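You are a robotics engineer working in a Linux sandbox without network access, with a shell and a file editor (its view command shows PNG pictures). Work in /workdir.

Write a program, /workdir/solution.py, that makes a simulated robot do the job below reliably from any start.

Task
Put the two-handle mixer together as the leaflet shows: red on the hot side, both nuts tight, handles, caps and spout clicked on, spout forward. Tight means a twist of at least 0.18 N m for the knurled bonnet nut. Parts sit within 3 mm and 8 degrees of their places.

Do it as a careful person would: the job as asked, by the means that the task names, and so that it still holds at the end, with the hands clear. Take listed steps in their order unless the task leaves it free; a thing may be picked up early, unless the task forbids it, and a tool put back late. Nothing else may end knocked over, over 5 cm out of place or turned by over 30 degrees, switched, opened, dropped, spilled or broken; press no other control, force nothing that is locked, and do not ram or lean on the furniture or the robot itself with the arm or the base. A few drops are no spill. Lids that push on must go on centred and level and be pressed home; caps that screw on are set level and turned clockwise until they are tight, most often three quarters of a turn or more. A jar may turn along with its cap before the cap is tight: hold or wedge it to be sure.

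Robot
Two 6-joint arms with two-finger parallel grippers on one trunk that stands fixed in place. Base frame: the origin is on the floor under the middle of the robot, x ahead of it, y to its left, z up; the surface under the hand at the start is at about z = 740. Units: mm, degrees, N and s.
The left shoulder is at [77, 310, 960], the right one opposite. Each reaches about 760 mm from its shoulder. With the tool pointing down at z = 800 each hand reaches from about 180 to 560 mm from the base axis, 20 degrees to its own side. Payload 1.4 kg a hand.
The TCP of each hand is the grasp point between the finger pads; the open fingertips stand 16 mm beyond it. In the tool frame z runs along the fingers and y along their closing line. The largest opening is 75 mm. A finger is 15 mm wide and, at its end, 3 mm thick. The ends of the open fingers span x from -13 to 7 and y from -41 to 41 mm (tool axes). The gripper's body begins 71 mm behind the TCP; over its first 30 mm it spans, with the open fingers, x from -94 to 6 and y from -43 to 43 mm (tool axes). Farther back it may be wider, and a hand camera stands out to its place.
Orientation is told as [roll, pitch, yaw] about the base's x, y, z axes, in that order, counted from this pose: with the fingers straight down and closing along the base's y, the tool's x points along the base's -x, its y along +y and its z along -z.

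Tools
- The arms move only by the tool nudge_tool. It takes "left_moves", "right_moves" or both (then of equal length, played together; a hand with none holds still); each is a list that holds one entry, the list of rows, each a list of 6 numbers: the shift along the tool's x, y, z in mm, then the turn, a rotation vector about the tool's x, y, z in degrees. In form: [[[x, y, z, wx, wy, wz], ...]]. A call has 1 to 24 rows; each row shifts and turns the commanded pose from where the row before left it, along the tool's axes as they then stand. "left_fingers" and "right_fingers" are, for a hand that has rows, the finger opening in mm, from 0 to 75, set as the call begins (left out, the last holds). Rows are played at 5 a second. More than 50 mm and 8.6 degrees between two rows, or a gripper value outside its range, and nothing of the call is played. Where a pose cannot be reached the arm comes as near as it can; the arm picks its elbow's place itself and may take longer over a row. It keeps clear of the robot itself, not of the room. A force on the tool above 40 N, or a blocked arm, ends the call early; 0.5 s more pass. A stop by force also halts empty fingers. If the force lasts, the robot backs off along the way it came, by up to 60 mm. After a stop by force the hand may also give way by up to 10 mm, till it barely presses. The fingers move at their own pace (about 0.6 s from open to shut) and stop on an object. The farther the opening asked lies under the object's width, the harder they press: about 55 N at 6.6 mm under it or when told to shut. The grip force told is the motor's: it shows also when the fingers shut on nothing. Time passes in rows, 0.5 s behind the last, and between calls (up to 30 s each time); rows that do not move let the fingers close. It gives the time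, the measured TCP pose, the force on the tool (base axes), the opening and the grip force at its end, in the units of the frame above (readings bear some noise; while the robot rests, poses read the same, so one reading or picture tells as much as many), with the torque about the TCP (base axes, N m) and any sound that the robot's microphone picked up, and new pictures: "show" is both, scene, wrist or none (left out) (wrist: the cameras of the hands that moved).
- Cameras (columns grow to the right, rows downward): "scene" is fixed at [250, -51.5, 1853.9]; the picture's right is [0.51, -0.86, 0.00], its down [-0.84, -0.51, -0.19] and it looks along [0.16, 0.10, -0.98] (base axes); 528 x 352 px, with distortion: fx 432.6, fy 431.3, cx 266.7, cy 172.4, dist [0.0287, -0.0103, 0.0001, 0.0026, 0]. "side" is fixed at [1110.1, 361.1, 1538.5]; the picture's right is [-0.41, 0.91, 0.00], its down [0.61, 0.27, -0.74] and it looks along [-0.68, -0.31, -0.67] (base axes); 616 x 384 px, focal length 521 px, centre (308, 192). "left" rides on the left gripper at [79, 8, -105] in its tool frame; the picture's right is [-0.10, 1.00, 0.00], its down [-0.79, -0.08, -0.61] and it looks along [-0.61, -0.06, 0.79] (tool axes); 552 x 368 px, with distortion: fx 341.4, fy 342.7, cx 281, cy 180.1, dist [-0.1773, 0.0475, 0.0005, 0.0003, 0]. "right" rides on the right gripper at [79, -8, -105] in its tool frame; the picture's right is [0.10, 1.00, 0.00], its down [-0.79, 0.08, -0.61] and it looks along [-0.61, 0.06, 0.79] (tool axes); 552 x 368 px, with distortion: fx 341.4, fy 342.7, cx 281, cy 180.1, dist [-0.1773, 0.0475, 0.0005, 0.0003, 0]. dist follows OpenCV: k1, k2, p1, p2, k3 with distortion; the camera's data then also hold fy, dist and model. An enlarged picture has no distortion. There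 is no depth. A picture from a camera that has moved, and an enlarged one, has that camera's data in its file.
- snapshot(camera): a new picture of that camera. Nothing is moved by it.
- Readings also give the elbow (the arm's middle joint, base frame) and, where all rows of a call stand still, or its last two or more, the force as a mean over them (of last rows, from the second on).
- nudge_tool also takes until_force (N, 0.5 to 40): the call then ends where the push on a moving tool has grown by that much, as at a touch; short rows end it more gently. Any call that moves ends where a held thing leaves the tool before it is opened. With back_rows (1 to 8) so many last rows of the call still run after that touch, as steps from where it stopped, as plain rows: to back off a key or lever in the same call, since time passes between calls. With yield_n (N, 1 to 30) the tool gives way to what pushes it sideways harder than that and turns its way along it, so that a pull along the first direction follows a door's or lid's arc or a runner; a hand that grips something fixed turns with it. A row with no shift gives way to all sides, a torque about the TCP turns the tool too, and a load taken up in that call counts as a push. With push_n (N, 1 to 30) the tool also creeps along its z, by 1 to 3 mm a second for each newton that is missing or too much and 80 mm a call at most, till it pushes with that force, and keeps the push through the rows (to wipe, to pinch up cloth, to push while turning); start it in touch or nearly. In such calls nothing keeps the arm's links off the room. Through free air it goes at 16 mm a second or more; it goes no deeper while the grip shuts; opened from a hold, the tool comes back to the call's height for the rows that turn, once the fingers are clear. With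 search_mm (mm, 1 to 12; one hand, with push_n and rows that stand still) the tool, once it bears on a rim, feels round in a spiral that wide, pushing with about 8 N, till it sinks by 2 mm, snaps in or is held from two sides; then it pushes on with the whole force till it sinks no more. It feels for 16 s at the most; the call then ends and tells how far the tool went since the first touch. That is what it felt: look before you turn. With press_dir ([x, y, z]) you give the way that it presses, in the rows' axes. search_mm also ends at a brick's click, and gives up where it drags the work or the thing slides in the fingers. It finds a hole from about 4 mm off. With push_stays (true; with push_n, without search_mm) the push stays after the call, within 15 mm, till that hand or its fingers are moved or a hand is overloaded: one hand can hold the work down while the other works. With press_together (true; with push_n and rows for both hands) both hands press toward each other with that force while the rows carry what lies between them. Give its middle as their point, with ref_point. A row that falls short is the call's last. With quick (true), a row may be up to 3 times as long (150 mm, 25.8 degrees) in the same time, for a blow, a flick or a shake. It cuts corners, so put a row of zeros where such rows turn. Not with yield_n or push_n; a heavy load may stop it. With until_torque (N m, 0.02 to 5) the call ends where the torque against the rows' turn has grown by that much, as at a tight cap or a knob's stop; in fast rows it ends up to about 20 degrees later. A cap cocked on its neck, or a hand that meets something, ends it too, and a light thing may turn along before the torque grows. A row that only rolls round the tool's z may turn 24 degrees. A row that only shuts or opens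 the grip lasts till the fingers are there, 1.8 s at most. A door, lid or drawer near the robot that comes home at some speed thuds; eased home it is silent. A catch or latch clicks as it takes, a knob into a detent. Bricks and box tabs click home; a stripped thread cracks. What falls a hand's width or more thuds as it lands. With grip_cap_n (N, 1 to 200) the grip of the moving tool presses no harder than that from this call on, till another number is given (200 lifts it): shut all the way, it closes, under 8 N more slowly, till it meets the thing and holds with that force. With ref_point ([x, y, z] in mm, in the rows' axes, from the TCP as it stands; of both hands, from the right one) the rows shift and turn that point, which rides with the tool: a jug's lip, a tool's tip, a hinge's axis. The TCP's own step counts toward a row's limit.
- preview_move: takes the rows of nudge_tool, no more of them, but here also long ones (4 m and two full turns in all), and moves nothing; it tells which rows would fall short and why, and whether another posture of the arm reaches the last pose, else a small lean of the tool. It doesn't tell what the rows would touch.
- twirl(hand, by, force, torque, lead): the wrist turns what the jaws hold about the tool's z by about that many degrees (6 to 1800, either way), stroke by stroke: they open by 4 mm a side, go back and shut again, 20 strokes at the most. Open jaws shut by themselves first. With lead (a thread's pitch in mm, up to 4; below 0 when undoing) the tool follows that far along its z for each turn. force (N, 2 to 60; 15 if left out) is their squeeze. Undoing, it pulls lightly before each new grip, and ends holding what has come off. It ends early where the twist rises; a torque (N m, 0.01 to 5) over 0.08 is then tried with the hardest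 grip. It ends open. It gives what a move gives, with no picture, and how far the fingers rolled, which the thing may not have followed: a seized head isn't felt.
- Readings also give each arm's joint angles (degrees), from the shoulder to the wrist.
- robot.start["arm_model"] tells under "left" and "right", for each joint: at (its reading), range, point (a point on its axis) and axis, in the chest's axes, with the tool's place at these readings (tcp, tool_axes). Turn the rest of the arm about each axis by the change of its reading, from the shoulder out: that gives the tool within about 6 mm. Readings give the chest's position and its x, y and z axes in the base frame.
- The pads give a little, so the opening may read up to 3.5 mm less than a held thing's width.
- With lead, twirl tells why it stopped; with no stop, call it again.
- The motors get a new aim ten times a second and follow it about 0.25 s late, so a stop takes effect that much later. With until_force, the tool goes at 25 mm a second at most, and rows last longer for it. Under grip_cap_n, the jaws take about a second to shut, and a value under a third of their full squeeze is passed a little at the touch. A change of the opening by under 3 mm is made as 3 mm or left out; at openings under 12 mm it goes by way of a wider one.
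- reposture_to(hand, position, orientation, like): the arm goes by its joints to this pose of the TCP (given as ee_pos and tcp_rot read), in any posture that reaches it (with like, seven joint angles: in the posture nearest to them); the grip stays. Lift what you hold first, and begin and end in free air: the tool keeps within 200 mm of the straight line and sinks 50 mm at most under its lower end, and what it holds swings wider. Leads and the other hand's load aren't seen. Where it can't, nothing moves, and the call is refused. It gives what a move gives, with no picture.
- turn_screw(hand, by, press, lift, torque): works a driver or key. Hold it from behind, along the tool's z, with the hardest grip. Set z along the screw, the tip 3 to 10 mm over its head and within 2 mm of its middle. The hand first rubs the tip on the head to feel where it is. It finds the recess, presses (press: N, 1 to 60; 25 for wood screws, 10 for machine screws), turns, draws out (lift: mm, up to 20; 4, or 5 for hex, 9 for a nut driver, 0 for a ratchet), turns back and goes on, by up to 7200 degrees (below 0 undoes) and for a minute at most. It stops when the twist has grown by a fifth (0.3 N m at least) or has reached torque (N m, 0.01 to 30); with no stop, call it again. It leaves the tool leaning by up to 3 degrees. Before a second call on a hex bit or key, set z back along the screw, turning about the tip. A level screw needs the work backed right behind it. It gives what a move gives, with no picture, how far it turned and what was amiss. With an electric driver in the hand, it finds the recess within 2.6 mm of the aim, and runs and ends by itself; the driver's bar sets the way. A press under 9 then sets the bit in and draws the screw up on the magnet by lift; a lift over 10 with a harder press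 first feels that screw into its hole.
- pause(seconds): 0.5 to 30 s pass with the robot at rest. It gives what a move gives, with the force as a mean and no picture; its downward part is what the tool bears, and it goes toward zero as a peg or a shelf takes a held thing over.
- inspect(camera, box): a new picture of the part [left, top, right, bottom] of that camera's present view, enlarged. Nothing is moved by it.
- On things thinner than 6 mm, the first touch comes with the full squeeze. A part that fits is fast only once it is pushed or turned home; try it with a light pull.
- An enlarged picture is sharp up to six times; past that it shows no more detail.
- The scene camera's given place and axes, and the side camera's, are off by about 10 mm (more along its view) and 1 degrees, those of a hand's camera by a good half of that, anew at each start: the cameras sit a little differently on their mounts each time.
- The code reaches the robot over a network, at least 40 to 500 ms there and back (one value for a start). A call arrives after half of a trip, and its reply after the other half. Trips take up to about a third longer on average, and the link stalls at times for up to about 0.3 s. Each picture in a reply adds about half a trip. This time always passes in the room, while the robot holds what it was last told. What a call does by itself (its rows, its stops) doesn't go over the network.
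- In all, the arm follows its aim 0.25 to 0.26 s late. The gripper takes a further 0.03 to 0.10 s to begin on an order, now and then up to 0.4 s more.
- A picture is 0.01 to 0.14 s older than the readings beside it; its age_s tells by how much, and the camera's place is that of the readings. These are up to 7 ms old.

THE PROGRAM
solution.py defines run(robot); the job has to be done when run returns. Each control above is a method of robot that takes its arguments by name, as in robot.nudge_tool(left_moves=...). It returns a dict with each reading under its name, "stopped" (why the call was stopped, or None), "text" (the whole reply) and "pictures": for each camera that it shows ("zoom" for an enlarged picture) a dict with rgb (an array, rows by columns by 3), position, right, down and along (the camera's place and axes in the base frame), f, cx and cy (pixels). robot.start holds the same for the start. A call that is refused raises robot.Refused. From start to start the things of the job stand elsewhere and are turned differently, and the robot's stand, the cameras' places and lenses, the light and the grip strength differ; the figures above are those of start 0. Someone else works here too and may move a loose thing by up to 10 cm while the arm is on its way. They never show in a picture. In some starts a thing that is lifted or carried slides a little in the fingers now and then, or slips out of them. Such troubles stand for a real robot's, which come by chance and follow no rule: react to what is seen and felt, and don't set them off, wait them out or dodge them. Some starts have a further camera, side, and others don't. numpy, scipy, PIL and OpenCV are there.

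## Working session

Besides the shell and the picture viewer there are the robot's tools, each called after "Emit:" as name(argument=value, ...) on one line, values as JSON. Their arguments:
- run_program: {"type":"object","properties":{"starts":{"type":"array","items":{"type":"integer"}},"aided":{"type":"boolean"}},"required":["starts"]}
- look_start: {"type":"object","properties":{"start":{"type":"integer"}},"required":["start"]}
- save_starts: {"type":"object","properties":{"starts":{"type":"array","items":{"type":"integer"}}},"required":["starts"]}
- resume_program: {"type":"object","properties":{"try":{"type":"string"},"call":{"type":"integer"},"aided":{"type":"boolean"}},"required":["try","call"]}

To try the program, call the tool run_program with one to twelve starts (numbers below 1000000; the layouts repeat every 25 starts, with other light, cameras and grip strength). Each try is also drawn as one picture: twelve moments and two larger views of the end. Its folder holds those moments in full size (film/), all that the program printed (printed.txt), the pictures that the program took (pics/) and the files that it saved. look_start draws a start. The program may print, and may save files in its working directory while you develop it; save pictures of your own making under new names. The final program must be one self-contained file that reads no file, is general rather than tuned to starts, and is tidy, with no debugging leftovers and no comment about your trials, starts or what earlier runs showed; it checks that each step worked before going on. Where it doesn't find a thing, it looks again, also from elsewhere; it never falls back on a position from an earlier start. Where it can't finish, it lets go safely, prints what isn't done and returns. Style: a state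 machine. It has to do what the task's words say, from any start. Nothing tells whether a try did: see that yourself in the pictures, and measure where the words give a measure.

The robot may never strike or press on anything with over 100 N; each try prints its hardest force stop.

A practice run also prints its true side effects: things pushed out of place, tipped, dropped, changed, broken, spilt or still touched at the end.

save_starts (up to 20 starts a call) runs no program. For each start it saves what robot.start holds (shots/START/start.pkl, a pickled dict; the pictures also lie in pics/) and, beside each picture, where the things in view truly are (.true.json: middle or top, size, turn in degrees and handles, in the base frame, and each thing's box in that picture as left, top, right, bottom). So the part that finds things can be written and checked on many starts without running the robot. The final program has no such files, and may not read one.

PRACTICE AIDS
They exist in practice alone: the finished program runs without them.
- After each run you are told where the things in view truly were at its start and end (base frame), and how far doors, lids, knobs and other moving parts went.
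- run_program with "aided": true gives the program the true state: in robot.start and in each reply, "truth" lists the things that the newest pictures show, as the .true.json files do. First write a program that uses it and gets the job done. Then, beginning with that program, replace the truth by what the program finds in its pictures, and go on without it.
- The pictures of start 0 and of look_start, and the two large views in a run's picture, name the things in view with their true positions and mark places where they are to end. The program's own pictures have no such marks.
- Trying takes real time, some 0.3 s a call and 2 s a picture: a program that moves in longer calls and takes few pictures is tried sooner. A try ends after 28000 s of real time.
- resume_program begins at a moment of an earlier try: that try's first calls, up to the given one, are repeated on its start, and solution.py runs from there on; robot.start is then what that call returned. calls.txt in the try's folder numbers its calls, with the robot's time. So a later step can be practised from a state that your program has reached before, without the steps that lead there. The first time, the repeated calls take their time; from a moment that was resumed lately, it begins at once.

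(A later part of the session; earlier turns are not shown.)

Emit:
run_program(starts=[2,4,7,9,14,15,18,24,3,5])

```text
start 2: the program ran to its end; ended at 1487 s after 1250 calls; force stops 0; side effects: none; picture: runs/036_start2/film.png
truly, at the start (base frame, mm): faucet body middle [515.0, 19.0, 783.0], turned -96.0 degrees; rubber seat middle [395.0, 251.0, 745.0], turned 8.0 degrees; hot cartridge middle [600.0, 280.0, 775.0], turned -90.0 degrees; cover bell middle [525.0, 340.0, 768.0], turned -90.0 degrees; rubber seat middle [445.0, -330.0, 749.0], turned -90.0 degrees; cold cartridge middle [600.0, -265.0, 775.0], turned -90.0 degrees; cover bell middle [525.0, -210.0, 768.0], turned -90.0 degrees; drain lift rod middle [600.0, 210.0, 794.0], turned -90.0 degrees; knurled bonnet nut middle [381.0, 190.0, 748.0], turned 0.0 degrees; red banded handle middle [496.0, 196.0, 759.0], turned -94.0 degrees; hot index cap middle [405.0, 411.0, 748.0], turned -12.0 degrees; knurled bonnet nut middle [382.0, -175.0, 748.0], turned -101.0 degrees; blue banded handle middle [525.0, -290.0, 759.0], turned -90.0 degrees; cold index cap middle [473.0, -150.0, 749.0], turned 100.0 degrees; faucet spout middle [564.0, -335.0, 801.0], turned -90.0 degrees; faucet tray middle [525.0, 280.0, 754.0], turned -90.0 degrees
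truly, at the end (base frame, mm): faucet body middle [309.0, 4.0, 783.0], turned -94.0 degrees; rubber seat middle [313.0, 81.0, 797.0], turned -17.0 degrees; hot cartridge middle [314.0, 80.0, 833.0], turned -132.0 degrees; cover bell middle [313.0, 81.0, 816.0], turned -139.0 degrees; cold cartridge middle [303.0, -72.0, 833.0], turned -49.0 degrees; cover bell middle [303.0, -72.0, 816.0], turned -55.0 degrees; drain lift rod middle [600.0, 210.0, 794.0], turned -90.0 degrees; knurled bonnet nut middle [314.0, 80.0, 827.0], turned -48.0 degrees; red banded handle middle [314.0, 80.0, 864.0], turned -61.0 degrees; hot index cap middle [314.0, 80.0, 881.0], turned -10.0 degrees; knurled bonnet nut middle [304.0, -71.0, 827.0], turned -68.0 degrees; blue banded handle middle [303.0, -72.0, 864.0], turned -119.0 degrees; cold index cap middle [303.0, -71.0, 882.0], turned 54.0 degrees; faucet spout middle [274.0, 6.0, 850.0], turned -93.0 degrees; faucet tray middle [525.0, 280.0, 754.0], turned -90.0 degrees; faucet leaflet middle [799.0, 24.0, 873.0], turned -89.0 degrees
Trouble: the cold cap is not where it was.
Trouble: the cold cap is not where it was.
Trouble: the cold cap is not where it was.
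Trouble: the fingers do not get round the rod.
Trouble: the fingers do not get round the rod.
Trouble: the fingers do not get round the rod.
Trouble: the fingers do not get round the rod.
Trouble: the fingers do not get round the rod.
Not done: rod.
calls 1250 real 3464 s cpu 211

start 4: the program ran to its end; ended at 1635 s after 1180 calls; force stops 0; side effects: none; picture: runs/036_start4/film.png
truly, at the start (base frame, mm): faucet body middle [508.0, -144.0, 783.0], turned 15.0 degrees; rubber seat middle [505.0, 190.0, 749.0], turned 108.0 degrees; hot cartridge middle [600.0, 180.0, 775.0], turned -90.0 degrees; cover bell middle [525.0, 240.0, 768.0], turned -90.0 degrees; rubber seat middle [445.0, -430.0, 749.0], turned -90.0 degrees; cold cartridge middle [600.0, -365.0, 775.0], turned -90.0 degrees; cover bell middle [525.0, -310.0, 768.0], turned -90.0 degrees; drain lift rod middle [600.0, 110.0, 794.0], turned -90.0 degrees; knurled bonnet nut middle [289.0, 105.0, 748.0], turned -28.0 degrees; red banded handle middle [498.0, 118.0, 759.0], turned 121.0 degrees; hot index cap middle [336.0, 259.0, 748.0], turned 42.0 degrees; knurled bonnet nut middle [444.0, -336.0, 752.0], turned -78.0 degrees; blue banded handle middle [525.0, -390.0, 759.0], turned -90.0 degrees; cold index cap middle [380.0, -325.0, 748.0], turned -26.0 degrees; faucet spout middle [564.0, -435.0, 801.0], turned -90.0 degrees; faucet fittings tray middle [525.0, -370.0, 754.0], turned -90.0 degrees
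truly, at the end (base frame, mm): faucet body middle [316.0, -65.0, 783.0], turned -87.0 degrees; rubber seat middle [313.0, 11.0, 797.0], turned 76.0 degrees; hot cartridge middle [312.0, 11.0, 833.0], turned -125.0 degrees; cover bell middle [312.0, 11.0, 816.0], turned -129.0 degrees; cold cartridge middle [319.0, -141.0, 833.0], turned -50.0 degrees; cover bell middle [320.0, -140.0, 816.0], turned -54.0 degrees; drain lift rod middle [340.0, -65.0, 842.0], turned -88.0 degrees; red banded handle middle [312.0, 11.0, 864.0], turned 81.0 degrees; hot index cap middle [312.0, 11.0, 881.0], turned 4.0 degrees; knurled bonnet nut middle [319.0, -141.0, 827.0], turned -47.0 degrees; blue banded handle middle [319.0, -141.0, 864.0], turned -129.0 degrees; cold index cap middle [319.0, -141.0, 881.0], turned 14.0 degrees; faucet spout middle [281.0, -68.0, 850.0], turned -86.0 degrees; faucet fittings tray middle [522.0, -369.0, 754.0], turned -90.0 degrees
The mixer is put together.
calls 1180 real 3646 s cpu 187

start 7: the program ran to its end; ended at 1627 s after 1216 calls; force stops 0; side effects: none; picture: runs/036_start7/film.png
truly, at the start (base frame, mm): faucet body middle [519.0, -95.0, 783.0], turned 18.0 degrees; rubber seat middle [425.0, 136.0, 749.0], turned 63.0 degrees; hot cartridge middle [600.0, 180.0, 775.0], turned -90.0 degrees; cover bell middle [525.0, 240.0, 768.0], turned -90.0 degrees; rubber seat middle [445.0, -430.0, 749.0], turned -90.0 degrees; cold cartridge middle [600.0, -365.0, 775.0], turned -90.0 degrees; cover bell middle [525.0, -310.0, 768.0], turned -90.0 degrees; drain lift rod middle [600.0, 110.0, 794.0], turned -90.0 degrees; knurled bonnet nut middle [382.0, 61.0, 748.0], turned 120.0 degrees; red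 banded handle middle [531.0, 92.0, 759.0], turned -70.0 degrees; hot index cap middle [330.0, 312.0, 748.0], turned 46.0 degrees; knurled bonnet nut middle [450.0, -370.0, 752.0], turned -90.0 degrees; blue banded handle middle [525.0, -390.0, 759.0], turned -90.0 degrees; cold index cap middle [385.0, -348.0, 748.0], turned -13.0 degrees; faucet spout middle [564.0, -435.0, 801.0], turned -90.0 degrees; faucet fittings tray middle [525.0, -370.0, 754.0], turned -90.0 degrees
truly, at the end (base frame, mm): faucet body middle [274.0, 0.0, 783.0], turned -87.0 degrees; rubber seat middle [270.0, 75.0, 797.0], turned 9.0 degrees; hot cartridge middle [271.0, 76.0, 833.0], turned -125.0 degrees; cover bell middle [270.0, 76.0, 816.0], turned -130.0 degrees; rubber seat middle [278.0, -77.0, 797.0], turned 14.0 degrees; cold cartridge middle [278.0, -76.0, 833.0], turned -40.0 degrees; cover bell middle [278.0, -76.0, 816.0], turned -45.0 degrees; drain lift rod middle [298.0, -1.0, 842.0], turned -98.0 degrees; knurled bonnet nut middle [270.0, 76.0, 827.0], turned 128.0 degrees; red banded handle middle [271.0, 76.0, 864.0], turned -48.0 degrees; hot index cap middle [271.0, 76.0, 881.0], turned -3.0 degrees; knurled bonnet nut middle [278.0, -76.0, 827.0], turned -61.0 degrees; blue banded handle middle [278.0, -76.0, 864.0], turned -125.0 degrees; cold index cap middle [278.0, -76.0, 881.0], turned 39.0 degrees; faucet spout middle [240.0, -3.0, 850.0], turned -86.0 degrees; faucet fittings tray middle [522.0, -370.0, 754.0], turned -91.0 degrees
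Trouble: the cold bell is not where it was.
Trouble: the fingers do not get round the hot handle.
The mixer is put together.
calls 1216 real 3645 s cpu 187

start 9: the program ran to its end; ended at 1368 s after 1136 calls; force stops 0; side effects: none; picture: runs/036_start9/film.png
truly, at the start (base frame, mm): faucet body middle [538.0, -135.0, 783.0], turned -10.0 degrees; rubber seat middle [439.0, 48.0, 745.0], turned 68.0 degrees; hot cartridge middle [614.0, 189.0, 775.0], turned -88.0 degrees; cover bell middle [538.0, 247.0, 768.0], turned -88.0 degrees; rubber seat middle [444.0, -411.0, 749.0], turned -91.0 degrees; cold cartridge middle [600.0, -349.0, 775.0], turned -91.0 degrees; cover bell middle [526.0, -293.0, 768.0], turned -91.0 degrees; drain lift rod middle [616.0, 119.0, 794.0], turned -88.0 degrees; knurled bonnet nut middle [377.0, 40.0, 748.0], turned 4.0 degrees; red banded handle middle [495.0, 46.0, 755.0], turned 178.0 degrees; hot index cap middle [330.0, 215.0, 748.0], turned -95.0 degrees; knurled bonnet nut middle [465.0, -330.0, 752.0], turned -1.0 degrees; blue banded handle middle [525.0, -373.0, 759.0], turned -91.0 degrees; cold index cap middle [450.0, -273.0, 752.0], turned -117.0 degrees; faucet spout middle [563.0, -418.0, 801.0], turned -91.0 degrees; faucet fittings tray middle [525.0, -353.0, 754.0], turned -91.0 degrees
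truly, at the end (base frame, mm): faucet body middle [277.0, -52.0, 783.0], turned -87.0 degrees; rubber seat middle [274.0, 25.0, 797.0], turned 89.0 degrees; hot cartridge middle [274.0, 24.0, 833.0], turned -135.0 degrees; cover bell middle [274.0, 24.0, 816.0], turned -138.0 degrees; rubber seat middle [280.0, -128.0, 797.0], turned 12.0 degrees; cold cartridge middle [281.0, -127.0, 833.0], turned -43.0 degrees; cover bell middle [281.0, -128.0, 816.0], turned -49.0 degrees; drain lift rod middle [300.0, -53.0, 842.0], turned -100.0 degrees; knurled bonnet nut middle [274.0, 24.0, 827.0], turned -20.0 degrees; red banded handle middle [274.0, 24.0, 864.0], turned -179.0 degrees; hot index cap middle [274.0, 24.0, 881.0], turned -134.0 degrees; knurled bonnet nut middle [281.0, -127.0, 827.0], turned 53.0 degrees; blue banded handle middle [281.0, -127.0, 864.0], turned -128.0 degrees; cold index cap middle [281.0, -127.0, 881.0], turned -106.0 degrees; faucet spout middle [242.0, -54.0, 850.0], turned -86.0 degrees; faucet fittings tray middle [523.0, -352.0, 754.0], turned -91.0 degrees
The mixer is put together.
calls 1136 real 3216 s cpu 174

start 14: the program ran to its end; ended at 889 s after 841 calls; force stops 0; side effects: fc nut hot is still touched; picture: runs/036_start14/film.png
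truly, at the start (base frame, mm): faucet body middle [541.0, 12.0, 783.0], turned 75.0 degrees; rubber seat middle [429.0, 140.0, 745.0], turned 68.0 degrees; hot cartridge middle [600.0, 280.0, 775.0], turned -90.0 degrees; cover bell middle [525.0, 340.0, 768.0], turned -90.0 degrees; rubber seat middle [445.0, -330.0, 749.0], turned -90.0 degrees; cold cartridge middle [600.0, -265.0, 775.0], turned -90.0 degrees; cover bell middle [525.0, -210.0, 768.0], turned -90.0 degrees; drain lift rod middle [600.0, 210.0, 794.0], turned -90.0 degrees; knurled bonnet nut middle [381.0, 188.0, 748.0], turned -176.0 degrees; red banded handle middle [508.0, 219.0, 759.0], turned -136.0 degrees; hot index cap middle [364.0, 393.0, 748.0], turned 122.0 degrees; knurled bonnet nut middle [450.0, -270.0, 752.0], turned -90.0 degrees; blue banded handle middle [525.0, -290.0, 759.0], turned -90.0 degrees; cold index cap middle [384.0, -196.0, 748.0], turned -84.0 degrees; faucet spout middle [564.0, -335.0, 801.0], turned -90.0 degrees; faucet fittings tray middle [525.0, -270.0, 754.0], turned -90.0 degrees
truly, at the end (base frame, mm): faucet body middle [300.0, -5.0, 783.0], turned -87.0 degrees; rubber seat middle [297.0, 71.0, 797.0], turned 79.0 degrees; hot cartridge middle [296.0, 71.0, 833.0], turned -123.0 degrees; cover bell middle [525.0, 340.0, 768.0], turned -90.0 degrees; rubber seat middle [304.0, -81.0, 797.0], turned 14.0 degrees; cold cartridge middle [304.0, -81.0, 833.0], turned -52.0 degrees; cover bell middle [525.0, -210.0, 768.0], turned -90.0 degrees; drain lift rod middle [600.0, 210.0, 794.0], turned -90.0 degrees; knurled bonnet nut middle [296.0, 72.0, 839.0], turned 134.0 degrees; red banded handle middle [508.0, 219.0, 759.0], turned -136.0 degrees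; hot index cap middle [364.0, 393.0, 748.0], turned 122.0 degrees; knurled bonnet nut middle [450.0, -270.0, 752.0], turned -90.0 degrees; blue banded handle middle [525.0, -290.0, 759.0], turned -90.0 degrees; cold index cap middle [384.0, -196.0, 748.0], turned -84.0 degrees; faucet spout middle [564.0, -335.0, 801.0], turned -90.0 degrees; faucet tray middle [525.0, 280.0, 754.0], turned -90.0 degrees
Trouble: the left hand was stopped on its way.
Trouble: the left hand was stopped on its way.
Trouble: the hot nut does not go in.
Trouble: the hot nut does not go in.
Trouble: the hot nut does not go in.
Not done: hot nut, cold nut, hot bell, cold bell, hot handle, cold handle, hot cap, cold cap, spout, rod.
calls 841 real 2304 s cpu 134

start 15: the program ran to its end; ended at 202 s after 195 calls; force stops 0; side effects: none; picture: runs/036_start15/film.png
truly, at the start (base frame, mm): faucet body middle [561.0, 20.0, 783.0], turned -90.0 degrees; rubber seat middle [378.0, 168.0, 745.0], turned -157.0 degrees; hot cartridge middle [600.0, 280.0, 775.0], turned -90.0 degrees; cover bell middle [525.0, 340.0, 768.0], turned -90.0 degrees; rubber seat middle [445.0, -330.0, 749.0], turned -90.0 degrees; cold cartridge middle [600.0, -265.0, 775.0], turned -90.0 degrees; cover bell middle [525.0, -210.0, 768.0], turned -90.0 degrees; drain lift rod middle [600.0, 210.0, 794.0], turned -90.0 degrees; knurled bonnet nut middle [444.0, 261.0, 752.0], turned -10.0 degrees; red banded handle middle [512.0, 222.0, 759.0], turned 114.0 degrees; hot index cap middle [304.0, 412.0, 748.0], turned -157.0 degrees; knurled bonnet nut middle [424.0, -257.0, 752.0], turned -13.0 degrees; blue banded handle middle [525.0, -290.0, 759.0], turned -90.0 degrees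; cold index cap middle [296.0, -166.0, 748.0], turned 82.0 degrees; faucet spout middle [564.0, -335.0, 801.0], turned -90.0 degrees; faucet fittings tray middle [525.0, -270.0, 754.0], turned -90.0 degrees
truly, at the end (base frame, mm): faucet body middle [314.0, 6.0, 783.0], turned -83.0 degrees; rubber seat middle [378.0, 168.0, 745.0], turned -157.0 degrees; hot cartridge middle [600.0, 280.0, 775.0], turned -90.0 degrees; cover bell middle [525.0, 340.0, 768.0], turned -90.0 degrees; rubber seat middle [445.0, -330.0, 749.0], turned -90.0 degrees; cold cartridge middle [600.0, -265.0, 775.0], turned -90.0 degrees; cover bell middle [525.0, -210.0, 768.0], turned -90.0 degrees; drain lift rod middle [600.0, 210.0, 794.0], turned -90.0 degrees; knurled bonnet nut middle [444.0, 261.0, 752.0], turned -10.0 degrees; red banded handle middle [512.0, 222.0, 759.0], turned 114.0 degrees; hot index cap middle [304.0, 412.0, 748.0], turned -157.0 degrees; knurled bonnet nut middle [424.0, -257.0, 752.0], turned -13.0 degrees; blue banded handle middle [525.0, -290.0, 759.0], turned -90.0 degrees; cold index cap middle [296.0, -166.0, 748.0], turned 82.0 degrees; faucet spout middle [564.0, -335.0, 801.0], turned -90.0 degrees; faucet tray middle [525.0, 280.0, 754.0], turned -90.0 degrees
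Trouble: the left hand finds no clear way.
Trouble: the fingers do not get round the hot seat.
Trouble: the fingers do not get round the hot seat.
Trouble: the fingers do not get round the hot seat.
Trouble: the fingers do not get round the hot seat.
Not done: hot seat, cold seat, hot cartridge, cold cartridge, hot nut, cold nut, hot bell, cold bell, hot handle, cold handle, hot cap, cold cap, spout, rod.
calls 195 real 472 s cpu 39

start 18: the program ran to its end; ended at 1868 s after 1075 calls; force stops 0; side effects: none; picture: runs/036_start18/film.png
truly, at the start (base frame, mm): faucet body middle [517.0, 10.0, 783.0], turned -95.0 degrees; rubber seat middle [394.0, 147.0, 745.0], turned -125.0 degrees; hot cartridge middle [613.0, 286.0, 775.0], turned -90.0 degrees; cover bell middle [539.0, 346.0, 768.0], turned -90.0 degrees; rubber seat middle [445.0, -330.0, 749.0], turned -90.0 degrees; cold cartridge middle [600.0, -265.0, 775.0], turned -90.0 degrees; cover bell middle [525.0, -210.0, 768.0], turned -90.0 degrees; drain lift rod middle [613.0, 216.0, 794.0], turned -90.0 degrees; knurled bonnet nut middle [441.0, 274.0, 752.0], turned 127.0 degrees; red banded handle middle [556.0, 199.0, 759.0], turned 116.0 degrees; hot index cap middle [288.0, 326.0, 748.0], turned -94.0 degrees; knurled bonnet nut middle [342.0, -133.0, 748.0], turned 101.0 degrees; blue banded handle middle [525.0, -290.0, 759.0], turned -90.0 degrees; cold index cap middle [425.0, -276.0, 752.0], turned 86.0 degrees; faucet spout middle [564.0, -335.0, 801.0], turned -90.0 degrees; faucet fittings tray middle [525.0, -270.0, 754.0], turned -90.0 degrees
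truly, at the end (base frame, mm): faucet body middle [309.0, 36.0, 783.0], turned -83.0 degrees; hot cartridge middle [300.0, 111.0, 833.0], turned -131.0 degrees; cover bell middle [300.0, 112.0, 816.0], turned -139.0 degrees; cold cartridge middle [318.0, -39.0, 833.0], turned -48.0 degrees; cover bell middle [319.0, -39.0, 816.0], turned -53.0 degrees; drain lift rod middle [332.0, 39.0, 842.0], turned -114.0 degrees; red banded handle middle [300.0, 111.0, 864.0], turned 66.0 degrees; hot index cap middle [300.0, 111.0, 881.0], turned -142.0 degrees; knurled bonnet nut middle [318.0, -39.0, 827.0], turned 112.0 degrees; blue banded handle middle [318.0, -39.0, 864.0], turned -117.0 degrees; cold index cap middle [318.0, -39.0, 881.0], turned 131.0 degrees; faucet spout middle [275.0, 31.0, 850.0], turned -82.0 degrees; faucet fittings tray middle [522.0, -270.0, 754.0], turned -91.0 degrees; faucet tray middle [538.0, 286.0, 754.0], turned -90.0 degrees
Trouble: the fingers do not get round the hot handle.
Trouble: the fingers do not get round the hot handle.
Trouble: the fingers do not get round the hot handle.
The mixer is put together.
calls 1075 real 4098 s cpu 189

start 24: the program ran to its end; ended at 481 s after 428 calls; force stops 0; side effects: none; picture: runs/036_start24/film.png
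truly, at the start (base frame, mm): faucet body middle [518.0, 21.0, 783.0], turned -94.0 degrees; rubber seat middle [416.0, 182.0, 749.0], turned 2.0 degrees; hot cartridge middle [600.0, 280.0, 775.0], turned -90.0 degrees; cover bell middle [525.0, 340.0, 768.0], turned -90.0 degrees; rubber seat middle [445.0, -330.0, 749.0], turned -90.0 degrees; cold cartridge middle [600.0, -265.0, 775.0], turned -90.0 degrees; cover bell middle [525.0, -210.0, 768.0], turned -90.0 degrees; drain lift rod middle [600.0, 210.0, 794.0], turned -90.0 degrees; knurled bonnet nut middle [425.0, 288.0, 752.0], turned -30.0 degrees; red banded handle middle [506.0, 227.0, 759.0], turned 172.0 degrees; hot index cap middle [304.0, 295.0, 748.0], turned 63.0 degrees; knurled bonnet nut middle [403.0, -139.0, 748.0], turned 28.0 degrees; blue banded handle middle [525.0, -290.0, 759.0], turned -90.0 degrees; cold index cap middle [381.0, -280.0, 748.0], turned 41.0 degrees; faucet spout middle [564.0, -335.0, 801.0], turned -90.0 degrees; faucet tray middle [525.0, 280.0, 754.0], turned -90.0 degrees
truly, at the end (base frame, mm): faucet body middle [301.0, -4.0, 783.0], turned -104.0 degrees; rubber seat middle [319.0, 69.0, 827.0], turned 90.0 degrees; hot cartridge middle [515.0, 94.0, 800.0], turned -128.0 degrees; cover bell middle [612.0, 234.0, 763.0], turned 174.0 degrees; rubber seat middle [282.0, -78.0, 826.0], turned 18.0 degrees; cold cartridge middle [600.0, -265.0, 775.0], turned -90.0 degrees; cover bell middle [525.0, -210.0, 768.0], turned -90.0 degrees; drain lift rod middle [472.0, 40.0, 836.0], turned -123.0 degrees; knurled bonnet nut middle [575.0, 126.0, 760.0], turned -175.0 degrees; red banded handle middle [596.0, 86.0, 761.0], turned 92.0 degrees; hot index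 cap middle [304.0, 295.0, 748.0], turned 63.0 degrees; knurled bonnet nut middle [403.0, -139.0, 748.0], turned 28.0 degrees; blue banded handle middle [525.0, -290.0, 759.0], turned -90.0 degrees; cold index cap middle [381.0, -280.0, 748.0], turned 41.0 degrees; faucet spout middle [564.0, -335.0, 801.0], turned -90.0 degrees; faucet tray middle [450.0, 131.0, 781.0], turned -129.0 degrees
Trouble: the hot seat is not to be seen over its place.
Trouble: the hot seat is not to be seen over its place.
Trouble: the hot cartridge is not where it was.
Trouble: the hot cartridge is not where it was.
Trouble: the hot cartridge is not where it was.
Trouble: the hot cartridge is not where it was.
Trouble: the hot cartridge is not where it was.
Not done: hot cartridge, cold cartridge, hot nut, cold nut, hot bell, cold bell, hot handle, cold handle, hot cap, cold cap, spout, rod.
calls 428 real 1297 s cpu 99

start 3: the program ran to its end; ended at 1393 s after 1164 calls; force stops 0; side effects: none; picture: runs/036_start3/film.png
truly, at the start (base frame, mm): faucet body middle [544.0, 4.0, 783.0], turned -119.0 degrees; rubber seat middle [378.0, 278.0, 745.0], turned -34.0 degrees; hot cartridge middle [600.0, 280.0, 775.0], turned -90.0 degrees; cover bell middle [525.0, 340.0, 768.0], turned -90.0 degrees; rubber seat middle [445.0, -330.0, 749.0], turned -90.0 degrees; cold cartridge middle [600.0, -265.0, 775.0], turned -90.0 degrees; cover bell middle [525.0, -210.0, 768.0], turned -90.0 degrees; drain lift rod middle [600.0, 210.0, 794.0], turned -90.0 degrees; knurled bonnet nut middle [375.0, 220.0, 748.0], turned 0.0 degrees; red banded handle middle [477.0, 245.0, 759.0], turned 153.0 degrees; hot index cap middle [290.0, 350.0, 748.0], turned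 129.0 degrees; knurled bonnet nut middle [389.0, -168.0, 748.0], turned 163.0 degrees; blue banded handle middle [525.0, -290.0, 759.0], turned -90.0 degrees; cold index cap middle [457.0, -241.0, 752.0], turned 37.0 degrees; faucet spout middle [564.0, -335.0, 801.0], turned -90.0 degrees; faucet fittings tray middle [525.0, -270.0, 754.0], turned -90.0 degrees
truly, at the end (base frame, mm): faucet body middle [305.0, 8.0, 783.0], turned -92.0 degrees; rubber seat middle [308.0, 84.0, 797.0], turned -72.0 degrees; hot cartridge middle [307.0, 84.0, 833.0], turned -129.0 degrees; cover bell middle [308.0, 85.0, 816.0], turned -137.0 degrees; rubber seat middle [301.0, -68.0, 797.0], turned 8.0 degrees; cold cartridge middle [301.0, -68.0, 833.0], turned -47.0 degrees; cover bell middle [301.0, -69.0, 816.0], turned -53.0 degrees; drain lift rod middle [328.0, 5.0, 842.0], turned -112.0 degrees; knurled bonnet nut middle [308.0, 84.0, 827.0], turned -36.0 degrees; red banded handle middle [307.0, 84.0, 864.0], turned 119.0 degrees; hot index cap middle [307.0, 84.0, 881.0], turned 76.0 degrees; knurled bonnet nut middle [301.0, -68.0, 827.0], turned -151.0 degrees; blue banded handle middle [301.0, -68.0, 864.0], turned -118.0 degrees; cold index cap middle [301.0, -68.0, 881.0], turned 78.0 degrees; faucet spout middle [270.0, 9.0, 850.0], turned -91.0 degrees; faucet fittings tray middle [522.0, -269.0, 754.0], turned -91.0 degrees
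The mixer is put together.
calls 1164 real 3391 s cpu 180

start 5: the program ran to its end; ended at 281 s after 188 calls; force stops 0; side effects: fc seat cold is still touched; picture: runs/036_start5/film.png
truly, at the start (base frame, mm): faucet body middle [521.0, -7.0, 783.0], turned -95.0 degrees; rubber seat middle [442.0, 161.0, 745.0], turned 7.0 degrees; hot cartridge middle [600.0, 280.0, 775.0], turned -90.0 degrees; cover bell middle [525.0, 340.0, 768.0], turned -90.0 degrees; rubber seat middle [445.0, -330.0, 749.0], turned -90.0 degrees; cold cartridge middle [600.0, -265.0, 775.0], turned -90.0 degrees; cover bell middle [525.0, -210.0, 768.0], turned -90.0 degrees; drain lift rod middle [600.0, 210.0, 794.0], turned -90.0 degrees; knurled bonnet nut middle [450.0, 280.0, 752.0], turned -90.0 degrees; red banded handle middle [508.0, 186.0, 759.0], turned 44.0 degrees; hot index cap middle [343.0, 310.0, 748.0], turned -31.0 degrees; knurled bonnet nut middle [427.0, -252.0, 752.0], turned -9.0 degrees; blue banded handle middle [525.0, -290.0, 759.0], turned -90.0 degrees; cold index cap middle [384.0, -129.0, 748.0], turned 22.0 degrees; faucet spout middle [564.0, -335.0, 801.0], turned -90.0 degrees; faucet tray middle [525.0, 280.0, 754.0], turned -90.0 degrees
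truly, at the end (base frame, mm): faucet body middle [300.0, 10.0, 783.0], turned -103.0 degrees; hot cartridge middle [600.0, 280.0, 775.0], turned -90.0 degrees; cover bell middle [525.0, 340.0, 768.0], turned -90.0 degrees; rubber seat middle [281.0, -61.0, 848.0], turned 20.0 degrees; cold cartridge middle [600.0, -265.0, 775.0], turned -90.0 degrees; cover bell middle [525.0, -210.0, 768.0], turned -90.0 degrees; drain lift rod middle [600.0, 210.0, 794.0], turned -90.0 degrees; knurled bonnet nut middle [450.0, 280.0, 752.0], turned -90.0 degrees; red banded handle middle [508.0, 186.0, 759.0], turned 44.0 degrees; hot index cap middle [343.0, 310.0, 748.0], turned -31.0 degrees; knurled bonnet nut middle [427.0, -252.0, 752.0], turned -9.0 degrees; blue banded handle middle [525.0, -290.0, 759.0], turned -90.0 degrees; cold index cap middle [384.0, -129.0, 748.0], turned 22.0 degrees; faucet spout middle [564.0, -335.0, 801.0], turned -90.0 degrees; faucet fittings tray middle [525.0, -270.0, 754.0], turned -90.0 degrees; faucet tray middle [525.0, 280.0, 754.0], turned -90.0 degrees
Trouble: the left hand was stopped on its way.
Trouble: the left hand finds no clear way.
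Trouble: the left hand finds no clear way.
Trouble: the left hand finds no clear way.
Trouble: the left hand finds no clear way.
Not done: cold seat, hot cartridge, cold cartridge, hot nut, cold nut, hot bell, cold bell, hot handle, cold handle, hot cap, cold cap, spout, rod.
calls 188 real 632 s cpu 46
```

```bash
cd /workdir; grep -v "lower\|settle\|slide\|lift" runs/036_start24/log.txt | cut -c1-200 | sed -n 1,110p
```

```text
0 == BEGIN ['hot seat'] t=0 real=0 cpu=0
0 == SURVEY ['hot seat'] t=0 real=0 cpu=1
18   see body 0.51 sz:0.51 moved [ 8.4 15.5  0.   0.   0.  -0.4]
18   body [510.1  35.2 -93.8] {'cold cap': [[374, -265]], 'cold cartridge': [[593, -251]], 'hot cap': [[295, 309]], 'hot handle': [[498, 242]], 'cold handle': [[518, -276]], 'bell': [[518, -196], [517
18 == STUDY ['hot seat'] t=3 real=25 cpu=4
19   see body 0.51 l:0.51 | l:0.51 moved [9.8 7.5 0.  0.  0.  0.2]
20   see body 0.57 l:0.57 moved [0.6 0.8 0.  0.  0.  0. ]
21   see body 0.58 l:0.58 moved [-0.5 -0.7  0.   0.   0.  -0.1]
22   see body 0.55 l:0.55 moved [0.6 0.7 0.  0.  0.  0. ]
23   see body 0.50 l:0.50 | l:0.50 moved [ 0. -0.  0.  0.  0.  0.]
25   see body 0.53 r:0.53 | r:0.53 moved [0.5 2.7 0.  0.  0.  0.3]
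26   see body 0.56 r:0.56 moved [ 0.2 -0.2  0.   0.   0.  -0.2]
27   see body 0.54 r:0.54 | r:0.54 moved [ 0.2 -0.3  0.   0.   0.   0.1]
28   see body 0.58 r:0.58 moved [-0.   0.1  0.   0.   0.  -0. ]
29   see body 0.50 r:0.50 | r:0.50 moved [ 0.1 -0.2  0.   0.   0.  -0.1]
29 == SURVEY ['hot seat'] t=44 real=89 cpu=10
47   see body 0.50 sz:0.50 | sz:0.50 moved [ 0.1  0.   0.   0.   0.  -0. ]
47   body [519.6  22.8 -93.6] {'cold cap': [[384, -278]], 'cold cartridge': [[603, -263]], 'hot cap': [[304, 296]], 'hot handle': [[507, 230]], 'bell': [[528, -209], [525, 343]], 'cold handle': [[528,
47 == HAUL ['hot seat'] t=48 real=110 cpu=13
49   see body 0.50 l:0.50 | l:0.50 moved [-0.1  0.8  0.   0.   0.  -0.2]
51   see body 0.52 l:0.52 | l:0.52 moved [ 0.   0.3  0.   0.   0.  -0.1]
104 == SURVEY ['hot seat'] t=121 real=280 cpu=16
122   see body 0.53 sz:0.53 | sz:0.53 moved [  0.2   3.1   0.    0.    0.  -10.8]
122   body [ 298.4   -2.3 -103.9] {'cold cap': [[379, -277]], 'cold cartridge': [[599, -263]], 'hot cap': [[302, 297]], 'hot handle': [[504, 230]], 'cold handle': [[524, -289]], 'bell': [[523, -209], 
122 == STUDY ['hot seat'] t=124 real=310 cpu=21
123   see body 0.51 l:0.51 | l:0.51 moved [-0.2 -0.1  0.   0.   0.  -0.1]
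125   see body 0.50 r:0.50 | r:0.50 moved [-0.1 -0.3  0.   0.   0.  -0.1]
125 == SURVEY ['hot seat'] t=142 real=337 cpu=22
143   see body 0.54 sz:0.54 | sz:0.54 moved [ 0.1  0.1  0.   0.   0.  -0. ]
143   body [ 298.1   -2.  -104.2] {'cold cap': [[378, -277]], 'cold cartridge': [[597, -264]], 'hot cap': [[303, 297]], 'hot handle': [[505, 230]], 'bell': [[522, -209], [524, 343]], 'cold handle': [[
143 == FETCH ['hot seat'] t=146 real=361 cpu=26
144   see hot seat 0.57 sz:0.57 moved [ 0.8 -0.6  0.   0.   0.1 -0. ]
144    grasp hot seat left -93 (5, 38.2, np.float64(0.3603065105421024))
145   see hot seat 0.59 l:0.59 moved [ 0.  -0.1  0.  -0.1 -0.   0. ]
147   see hot seat 0.62 l:0.62 moved [-0.1 -0.1  0.  -0.   0.   0. ]
152    shut 18.4 11.2
155 == OFFER ['hot seat'] t=181 real=438 cpu=33
158   see body 0.52 l:0.56 r:0.49 | l:0.56 r:0.49 | r:0.49 l:0.56 moved [-0.2  0.1  0.   0.   0.  -0. ]
160   see body 0.47 lz:0.48 rz:0.46 moved [ 0. -0.  0.  0.  0.  0.]
160   see hot seat 0.12 lz:-0.00(0x) rz:0.24 | lz:0.23(22x) rz:0.31 | rz:0.31 lz:0.03(0x) moved [-0.   0.5  3.1  1.1 -0.1 -0. ]
Trouble: the hot seat is not to be seen over its place.
160 == RECOVER ['hot seat'] t=189 real=468 cpu=36
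160 == SURVEY ['hot seat'] t=189 real=468 cpu=36
179   see body 0.53 sz:0.53 | sz:0.54 moved [ 0.   0.1  0.   0.   0.  -0. ]
179   body [ 298.3   -2.1 -104.1] {'cold cap': [[378, -277]], 'cold cartridge': [[598, -264]], 'hot cap': [[303, 297]], 'hot handle': [[498, 224]], 'bell': [[523, -209], [525, 337]], 'cold handle': [[
179 == FETCH ['hot seat'] t=198 real=499 cpu=40
180   see hot seat 0.57 sz:0.57 moved [ 0.4 -0.4 -0.   0.   0.   0. ]
180    grasp hot seat left -4 (5, 38.2, np.float64(-0.19139836326431237))
181   see hot seat 0.70 l:0.70 moved [-0.1 -0.1 -0.  -0.  -0.1  0. ]
184   see hot seat 0.68 l:0.68 moved [ 0.  -0.1 -0.  -0.  -0.1  0. ]
187    shut 18.4 8.3
190 == OFFER ['hot seat'] t=231 real=565 cpu=47
193   see body 0.48 l:0.49 r:0.46 | l:0.49 r:0.46 | r:0.46 l:0.49 moved [-0.  0.  0.  0.  0.  0.]
195   see body 0.38 lz:0.32 rz:0.43 moved [-0. -0.  0.  0.  0. -0.]
195   see hot seat NO lz:0.09(0x) rz:0.00(0x) | lz:0.17(0x) rz:0.00(0x) | rz:0.00(0x) lz:0.17(0x) moved [0. 0. 0. 0. 0. 0.]
Trouble: the hot seat is not to be seen over its place.
195 == RECOVER ['hot seat'] t=239 real=606 cpu=50
195 == SURVEY ['hot seat'] t=239 real=606 cpu=50
214   see body 0.52 sz:0.52 | sz:0.52 moved [0. 0. 0. 0. 0. 0.]
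214   body [ 298.3   -2.2 -104.1] {'cold cap': [[379, -277]], 'cold cartridge': [[598, -264]], 'hot cap': [[303, 297]], 'bell': [[523, -209]], 'cold handle': [[523, -289]], 'seat': [[443, -330], [424,
214 == FETCH ['hot seat'] t=248 real=639 cpu=54
215   see hot seat NO sz:0.19(0x) | sz:0.19(0x) moved [0. 0. 0. 0. 0. 0.]
215    grasp hot seat left -18 (20, 38.2, np.float64(0.16051778631111802))
216   see hot seat 0.37 l:0.37 | l:0.37 moved [ 1.6 -2.3  0.1  0.1  0.1 -0. ]
218   see hot seat 0.34 l:0.34 | l:0.36 moved [ 0.3 -0.3  0.   0.  -0.  -0. ]
226    shut 16.9 9.9
229 == OFFER ['hot seat'] t=279 real=701 cpu=59
232   see body 0.50 l:0.52 r:0.48 | l:0.52 r:0.48 | r:0.48 l:0.52 moved [0.  0.1 0.  0.  0.  0. ]
234   see body 0.42 lz:0.42 rz:0.42 moved [-0.1 -0.   0.   0.   0.  -0. ]
234   see hot seat 0.20 lz:0.15(0x) rz:0.24 | lz:0.24(32x) rz:0.40 | rz:0.40 lz:0.07(0x) moved [  0.   -1.6   1.7 -13.2  -0.3   0.1]
234 == INSERT ['hot seat'] t=288 real=731 cpu=62
239   see body 0.42 lz:0.42 rz:0.41 moved [-0.  0.  0.  0.  0. -0.]
239   see hot seat 0.15 lz:0.04(0x) rz:0.16(0x) | lz:0.30 rz:0.10(0x) | rz:0.15(0x) lz:0.30 moved [ -0.    0.8   6.6 -14.6   2.6  -2.6]
253   see body 0.38 lz:0.35 rz:0.40 moved [-0. -0.  0.  0.  0. -0.]
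253   see hot seat 0.13 lz:-0.09(0x) rz:0.05(0x) | lz:0.27 rz:0.05(0x) | rz:0.22(19) lz:-0.01(0x) moved [ 0.8 -5.2 -9.3 -4.4 -0.9  0.2]
266 == FASTEN ['hot seat'] t=325 real=840 cpu=64
266 == CHECK ['hot seat'] t=325 real=840 cpu=64
269   see body 0.44 l:0.44 | l:0.44 moved [0.  0.1 0.  0.  0.  0. ]
269    INSPECT hot seat [0. 0. 0. 0. 0. 0.]
269 == SURVEY ['cold seat'] t=331 real=856 cpu=65
288   see body 0.48 sz:0.48 | sz:0.49 moved [ 0.  0.  0.  0.  0. -0.]
288   body [ 298.5   -2.2 -104.2] {'cold cap': [[378, -277]], 'cold cartridge': [[598, -265]], 'hot cap': [[303, 297]], 'hot cartridge': [[515, 96]], 'bell': [[523, -210]], 'cold handle': [[523, -290]
288 == FETCH ['cold seat'] t=338 real=886 cpu=69
289   see cold seat 0.64 sz:0.64 moved [ 0.2  1.1  0.  -0.  -0.   0. ]
289    grasp cold seat right -64 (5, 38.2, np.float64(9.697216571989859))
290   see cold seat 0.69 r:0.69 moved [ 0.2  0.1  0.  -0.  -0.  -0. ]
292   see cold seat 0.67 r:0.67 moved [-0. -0.  0. -0.  0. -0.]
297    shut 15.3 7.5
300 == OFFER ['cold seat'] t=362 real=928 cpu=70
303   see body 0.53 r:0.58 l:0.49 | r:0.58 l:0.49 | l:0.49 r:0.58 moved [-0.   0.1  0.   0.   0.  -0. ]
305   see body 0.47 rz:0.49 lz:0.46 moved [ 0. -0.  0.  0.  0.  0.]
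305   see cold seat 0.50 rz:0.41 lz:0.59 | rz:0.20(0x) lz:0.61 | lz:0.61 rz:0.38 moved [-0.1  1.9 -0.7 -0.8 -0.1  0. ]
305 == INSERT ['cold seat'] t=372 real=976 cpu=73
309   see body 0.47 rz:0.45 lz:0.48 moved [-0. -0.  0.  0.  0.  0.]
309   see cold seat 0.33 rz:0.30 lz:0.37 | rz:0.30 lz:0.41 | lz:0.41 rz:0.30 moved [-0.   0.  -0.  -0.1 -0.   0. ]
324 == FASTEN ['cold seat'] t=395 real=1054 cpu=74
324 == CHECK ['cold seat'] t=395 real=1054 cpu=74
327   see body 0.51 r:0.51 | r:0.51 moved [-0. -0.  0.  0.  0. -0.]
327    INSPECT cold seat [0. 0. 0. 0. 0. 0.]
327 == SURVEY ['hot cartridge'] t=401 real=1075 cpu=75
346   see body 0.48 sz:0.48 | sz:0.48 moved [-0.  0.  0.  0.  0. -0.]
346   body [ 298.8   -2.2 -104.2] {'cold cap': [[379, -277]], 'cold cartridge': [[598, -264]], 'hot cap': [[303, 297]], 'bell': [[523, -209]], 'hot cartridge': [[515, 97]], 'cold handle': [[523, -290]
346 == FETCH ['hot cartridge'] t=408 real=1107 cpu=79
347   see hot cartridge 0.39 sz:0.39 | sz:0.38 moved [-0.9 -1.5  0.   0.  -0.3 -0. ]
347    grasp hot cartridge left -24 (25, 33.4, np.float64(19.53285255008001))
348   see hot cartridge NO l:-0.03(0x) | l:0.13(0x) moved [0. 0. 0. 0. 0. 0.]
Trouble: the hot cartridge is not where it was.
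348 == RECOVER ['hot cartridge'] t=420 real=1124 cpu=80
348 == SURVEY ['hot cartridge'] t=420 real=1124 cpu=80
366   see body 0.48 sz:0.48 | sz:0.48 moved [ 0. -0.  0.  0.  0.  0.]
```

View /workdir/runs/036_start24/film.png

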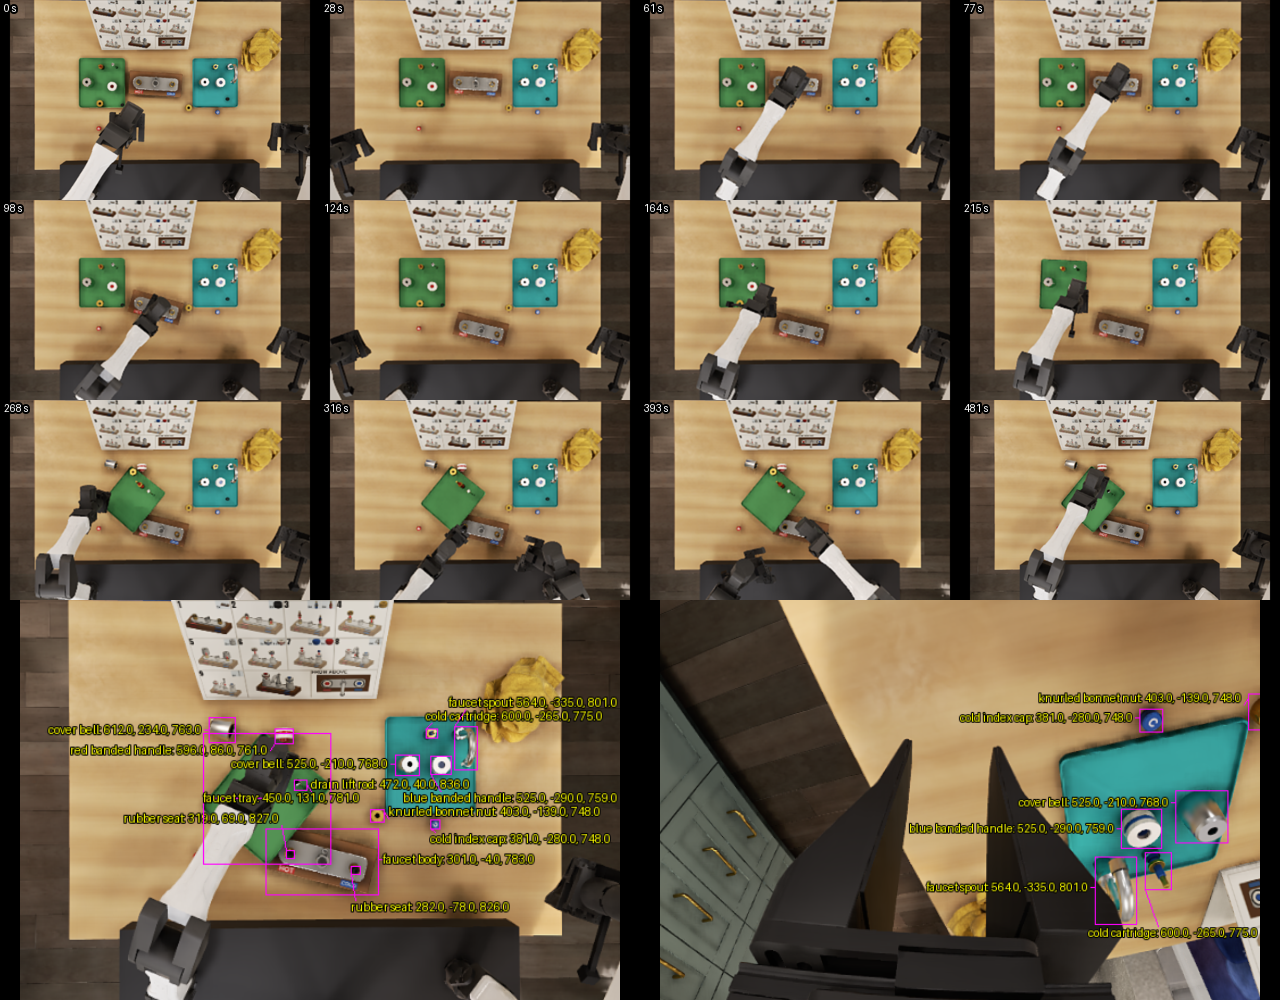

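```bash
cd /workdir; for s in 5 15; do echo "#### $s"; grep -v "lower\|slide\|lift" runs/036_start$s/log.txt | cut -c1-260 | awk '/STUDY/{c++} c>=2' | sed -n 4,62p; done
```

```text
#### 5
102 == SURVEY ['hot seat'] t=149 real=340 cpu=22
115   see body 0.50 sz:0.50 | sz:0.50 moved [0.  0.2 0.  0.  0.  0. ]
115   body [ 297.7   12.5 -103.2] {'cold cap': [[383, -125]], 'cold handle': [[524, -288]], 'hot cap': [[340, 311]], 'bell': [[523, -208], [522, 343]], 'hot handle': [[506, 188]], 'seat': [[444, -328], [440, 163]], 'nut': [[426, -250], [447, 282]], 'hot cartri
115 == FETCH ['hot seat'] t=153 real=372 cpu=26
116   see hot seat 0.64 sz:0.64 moved [-0.4  0.2  0.   0.  -0.1 -0. ]
116    grasp hot seat left -95 (0, 24.2, np.float64(2.033998027766529))
117   see hot seat 0.65 l:0.65 moved [-0.1 -0.1  0.  -0.   0.   0. ]
118    settle 0 [ 1.  -1.8  2.6] [0. 0. 0. 0. 0. 0.]
119   see hot seat 0.65 l:0.65 moved [-0. -0.  0.  0.  0.  0.]
121    settle 1 [ 0.4 -1.3  0.9] [-0.   0.3  0.1  0.1  0.2 -0.3]
122    settle 0 [-0.7 -0.8 -0. ] [-0.   0.3  0.1  0.1  0.2 -0.3]
123    shut 15.4 7.7
126 == OFFER ['hot seat'] t=186 real=418 cpu=33
129   see body 0.53 l:0.56 r:0.50 | l:0.56 r:0.50 | r:0.50 l:0.56 moved [-0.1  0.1  0.   0.   0.   0.1]
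131   see body 0.48 lz:0.50 rz:0.45 moved [ 0.1 -0.   0.   0.   0.  -0. ]
131   see hot seat 0.57 lz:0.42 rz:0.72 | lz:0.43 rz:0.74 | rz:0.76 lz:0.37 moved [-0.1  0.4 -0.8  0.2  0.  -0. ]
131 == INSERT ['hot seat'] t=194 real=452 cpu=36
135   see body 0.48 lz:0.50 rz:0.46 moved [ 0.  -0.1  0.   0.   0.  -0. ]
135   see hot seat 0.55 lz:0.28 rz:0.70 | lz:0.37 rz:0.72 | rz:0.43 lz:0.33 moved [-0.   0.3 -0.4 -0.   0.2 -0.1]
144    settle 8 [ 0.1  0.1 -0.4] [ 0.   0.2  0.1  0.2  0.6 -0.2]
150 == FASTEN ['hot seat'] t=219 real=510 cpu=37
150 == CHECK ['hot seat'] t=219 real=510 cpu=37
153   see body 0.53 l:0.53 | l:0.53 moved [ 0. -0.  0.  0.  0. -0.]
153    INSPECT hot seat [0. 0. 0. 0. 0. 0.]
153 == SURVEY ['cold seat'] t=225 real=520 cpu=38
167   see body 0.51 sz:0.51 | sz:0.52 moved [0.  0.1 0.  0.  0.  0. ]
167   body [ 297.8   12.2 -103.1] {'cold cap': [[383, -126]], 'cold handle': [[524, -288]], 'hot cap': [[340, 311]], 'hot handle': [[505, 188]], 'bell': [[523, -208], [522, 343]], 'seat': [[444, -328]], 'nut': [[426, -250], [447, 282]], 'hot cartridge': [[597,
167 == FETCH ['cold seat'] t=232 real=548 cpu=42
168   see cold seat 0.77 sz:0.77 moved [ 0.3  0.9  0.  -0.1  0.   0. ]
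168    grasp cold seat right -64 (5, 38.2, np.float64(9.650620845150684))
169   see cold seat 0.72 r:0.72 moved [ 0.2  0.1  0.  -0.  -0.   0. ]
171    settle 1 [-0.6 -0.1  0.7] [ 0.1  0.7 -0.2 -0.2  0.2  0.3]
172   see cold seat 0.70 r:0.70 moved [-0.  -0.   0.  -0.1  0.   0. ]
173    settle 0 [1.3 0.5 1.3] [ 0.1  0.7 -0.2 -0.2  0.2  0.3]
174    settle 0 [0.4 1.  0.9] [ 0.1  0.7 -0.2 -0.2  0.2  0.3]
175    shut 15.0 10.5
178 == OFFER ['cold seat'] t=258 real=583 cpu=43
   [180] nudge_tool: left hand out of reach, approached as far as the arm can: row 5 (row 5: joint 4 at its end (1 is at the shoulder); short by 6.0 mm and 0.0 degrees)
Trouble: the left hand was stopped on its way.
180 == RECOVER ['cold seat'] t=266 real=601 cpu=44
181 == OFFER ['cold seat'] t=268 real=605 cpu=44
Trouble: the left hand finds no clear way.
182 == RECOVER ['cold seat'] t=269 real=608 cpu=44
183 == OFFER ['cold seat'] t=272 real=613 cpu=44
Trouble: the left hand finds no clear way.
184 == RECOVER ['cold seat'] t=273 real=617 cpu=45
185 == OFFER ['cold seat'] t=276 real=621 cpu=45
Trouble: the left hand finds no clear way.
186 == RECOVER ['cold seat'] t=277 real=623 cpu=45
187 == OFFER ['cold seat'] t=280 real=628 cpu=45
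Trouble: the left hand finds no clear way.
188 == RECOVER ['cold seat'] t=281 real=631 cpu=46
188 == GIVE_UP ['cold seat'] t=281 real=631 cpu=46
Not done: cold seat, hot cartridge, cold cartridge, hot nut, cold nut, hot bell, cold bell, hot handle, cold handle, hot cap, cold cap, spout, rod.
#### 15
107 == SURVEY ['hot seat'] t=130 real=299 cpu=24
122   see body 0.47 sz:0.47 | sz:0.47 moved [-0. -0.  0.  0.  0. -0.]
122   body [306.5   7.3 -83.2] {'cold cartridge': [[594, -261]], 'cold cap': [[290, -165]], 'cold handle': [[520, -287]], 'hot handle': [[504, 225]], 'hot cap': [[294, 411]], 'hot cartridge': [[591, 283]], 'bell': [[519, -207], [516, 343]], 'seat': [[441, -328
122 == FETCH ['hot seat'] t=134 real=326 cpu=27
123   see hot seat 0.66 sz:0.66 moved [ 0.4  0.1  0.  -0.1  0.  -0. ]
123    grasp hot seat left -23 (5, 38.2, np.float64(6.646242857052709))
124   see hot seat 0.76 l:0.76 moved [-0.2 -0.2  0.   0.   0.1 -0. ]
129    settle 4 [-15.9   7.5   3.3] [-1.5 -2.4  2.5 -2.5 -2.3  2.5]
Trouble: the fingers do not get round the hot seat.
129 == RECOVER ['hot seat'] t=149 real=346 cpu=28
129 == SURVEY ['hot seat'] t=149 real=346 cpu=28
144   see body 0.47 sz:0.47 | sz:0.47 moved [ 0. -0.  0.  0.  0. -0.]
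144   body [306.4   7.2 -83.1] {'cold cartridge': [[594, -261]], 'cold cap': [[290, -165]], 'cold handle': [[520, -287]], 'hot handle': [[503, 225]], 'hot cap': [[294, 411]], 'seat': [[441, -328], [369, 169]], 'nut': [[435, 263], [419, -255]], 'bell': [[519, -
144 == FETCH ['hot seat'] t=152 real=367 cpu=31
145   see hot seat 0.66 sz:0.66 moved [ 0.2  0.   0.  -0.1  0.   0. ]
145    grasp hot seat left -23 (5, 38.2, np.float64(6.656832615071583))
146   see hot seat 0.75 l:0.75 moved [-0.1 -0.1  0.  -0.   0.   0. ]
151    settle 4 [-16.1   7.7   2.5] [-1.7 -2.3  2.5 -2.5 -2.5  2.5]
Trouble: the fingers do not get round the hot seat.
151 == RECOVER ['hot seat'] t=167 real=387 cpu=32
151 == SURVEY ['hot seat'] t=167 real=387 cpu=32
166   see body 0.47 sz:0.47 | sz:0.47 moved [ 0. -0.  0.  0.  0. -0.]
166   body [306.4   7.1 -83.1] {'cold cartridge': [[594, -261]], 'cold cap': [[290, -165]], 'cold handle': [[520, -287]], 'hot handle': [[503, 225]], 'hot cap': [[293, 411]], 'seat': [[441, -328], [369, 169], [150, 488]], 'nut': [[435, 263], [419, -255]], 'bel
166 == FETCH ['hot seat'] t=170 real=411 cpu=35
167   see hot seat 0.66 sz:0.66 moved [ 0.1 -0.   0.  -0.1  0.  -0. ]
167    grasp hot seat left -23 (5, 38.2, np.float64(6.648542464509681))
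168   see hot seat 0.76 l:0.76 moved [ 0. -0.  0.  0.  0. -0.]
173    settle 4 [-14.5   7.    1.9] [-1.7 -2.1  2.  -2.5 -2.5  2.5]
Trouble: the fingers do not get round the hot seat.
173 == RECOVER ['hot seat'] t=185 real=430 cpu=36
173 == SURVEY ['hot seat'] t=185 real=430 cpu=36
188   see body 0.47 sz:0.47 | sz:0.47 moved [ 0.  0.  0.  0.  0. -0.]
188   body [306.4   7.1 -83.1] {'cold cartridge': [[594, -261]], 'cold cap': [[290, -165]], 'cold handle': [[520, -287]], 'hot handle': [[503, 225]], 'hot cap': [[293, 411]], 'bell': [[519, -207], [516, 343]], 'nut': [[435, 263], [419, -255]], 'seat': [[441, -
188 == FETCH ['hot seat'] t=187 real=453 cpu=38
189   see hot seat 0.66 sz:0.66 moved [ 0.2  0.   0.  -0.1  0.   0. ]
189    grasp hot seat left -23 (5, 38.2, np.float64(6.689519223440566))
190   see hot seat 0.77 l:0.77 moved [-0.1 -0.   0.   0.   0.1 -0. ]
195    settle 4 [-17.4   7.8   2.2] [-1.5 -2.2  2.5 -2.5 -2.2  2.5]
Trouble: the fingers do not get round the hot seat.
195 == RECOVER ['hot seat'] t=202 real=472 cpu=39
195 == GIVE_UP ['hot seat'] t=202 real=472 cpu=39
Not done: hot seat, cold seat, hot cartridge, cold cartridge, hot nut, cold nut, hot bell, cold bell, hot handle, cold handle, hot cap, cold cap, spout, rod.
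```

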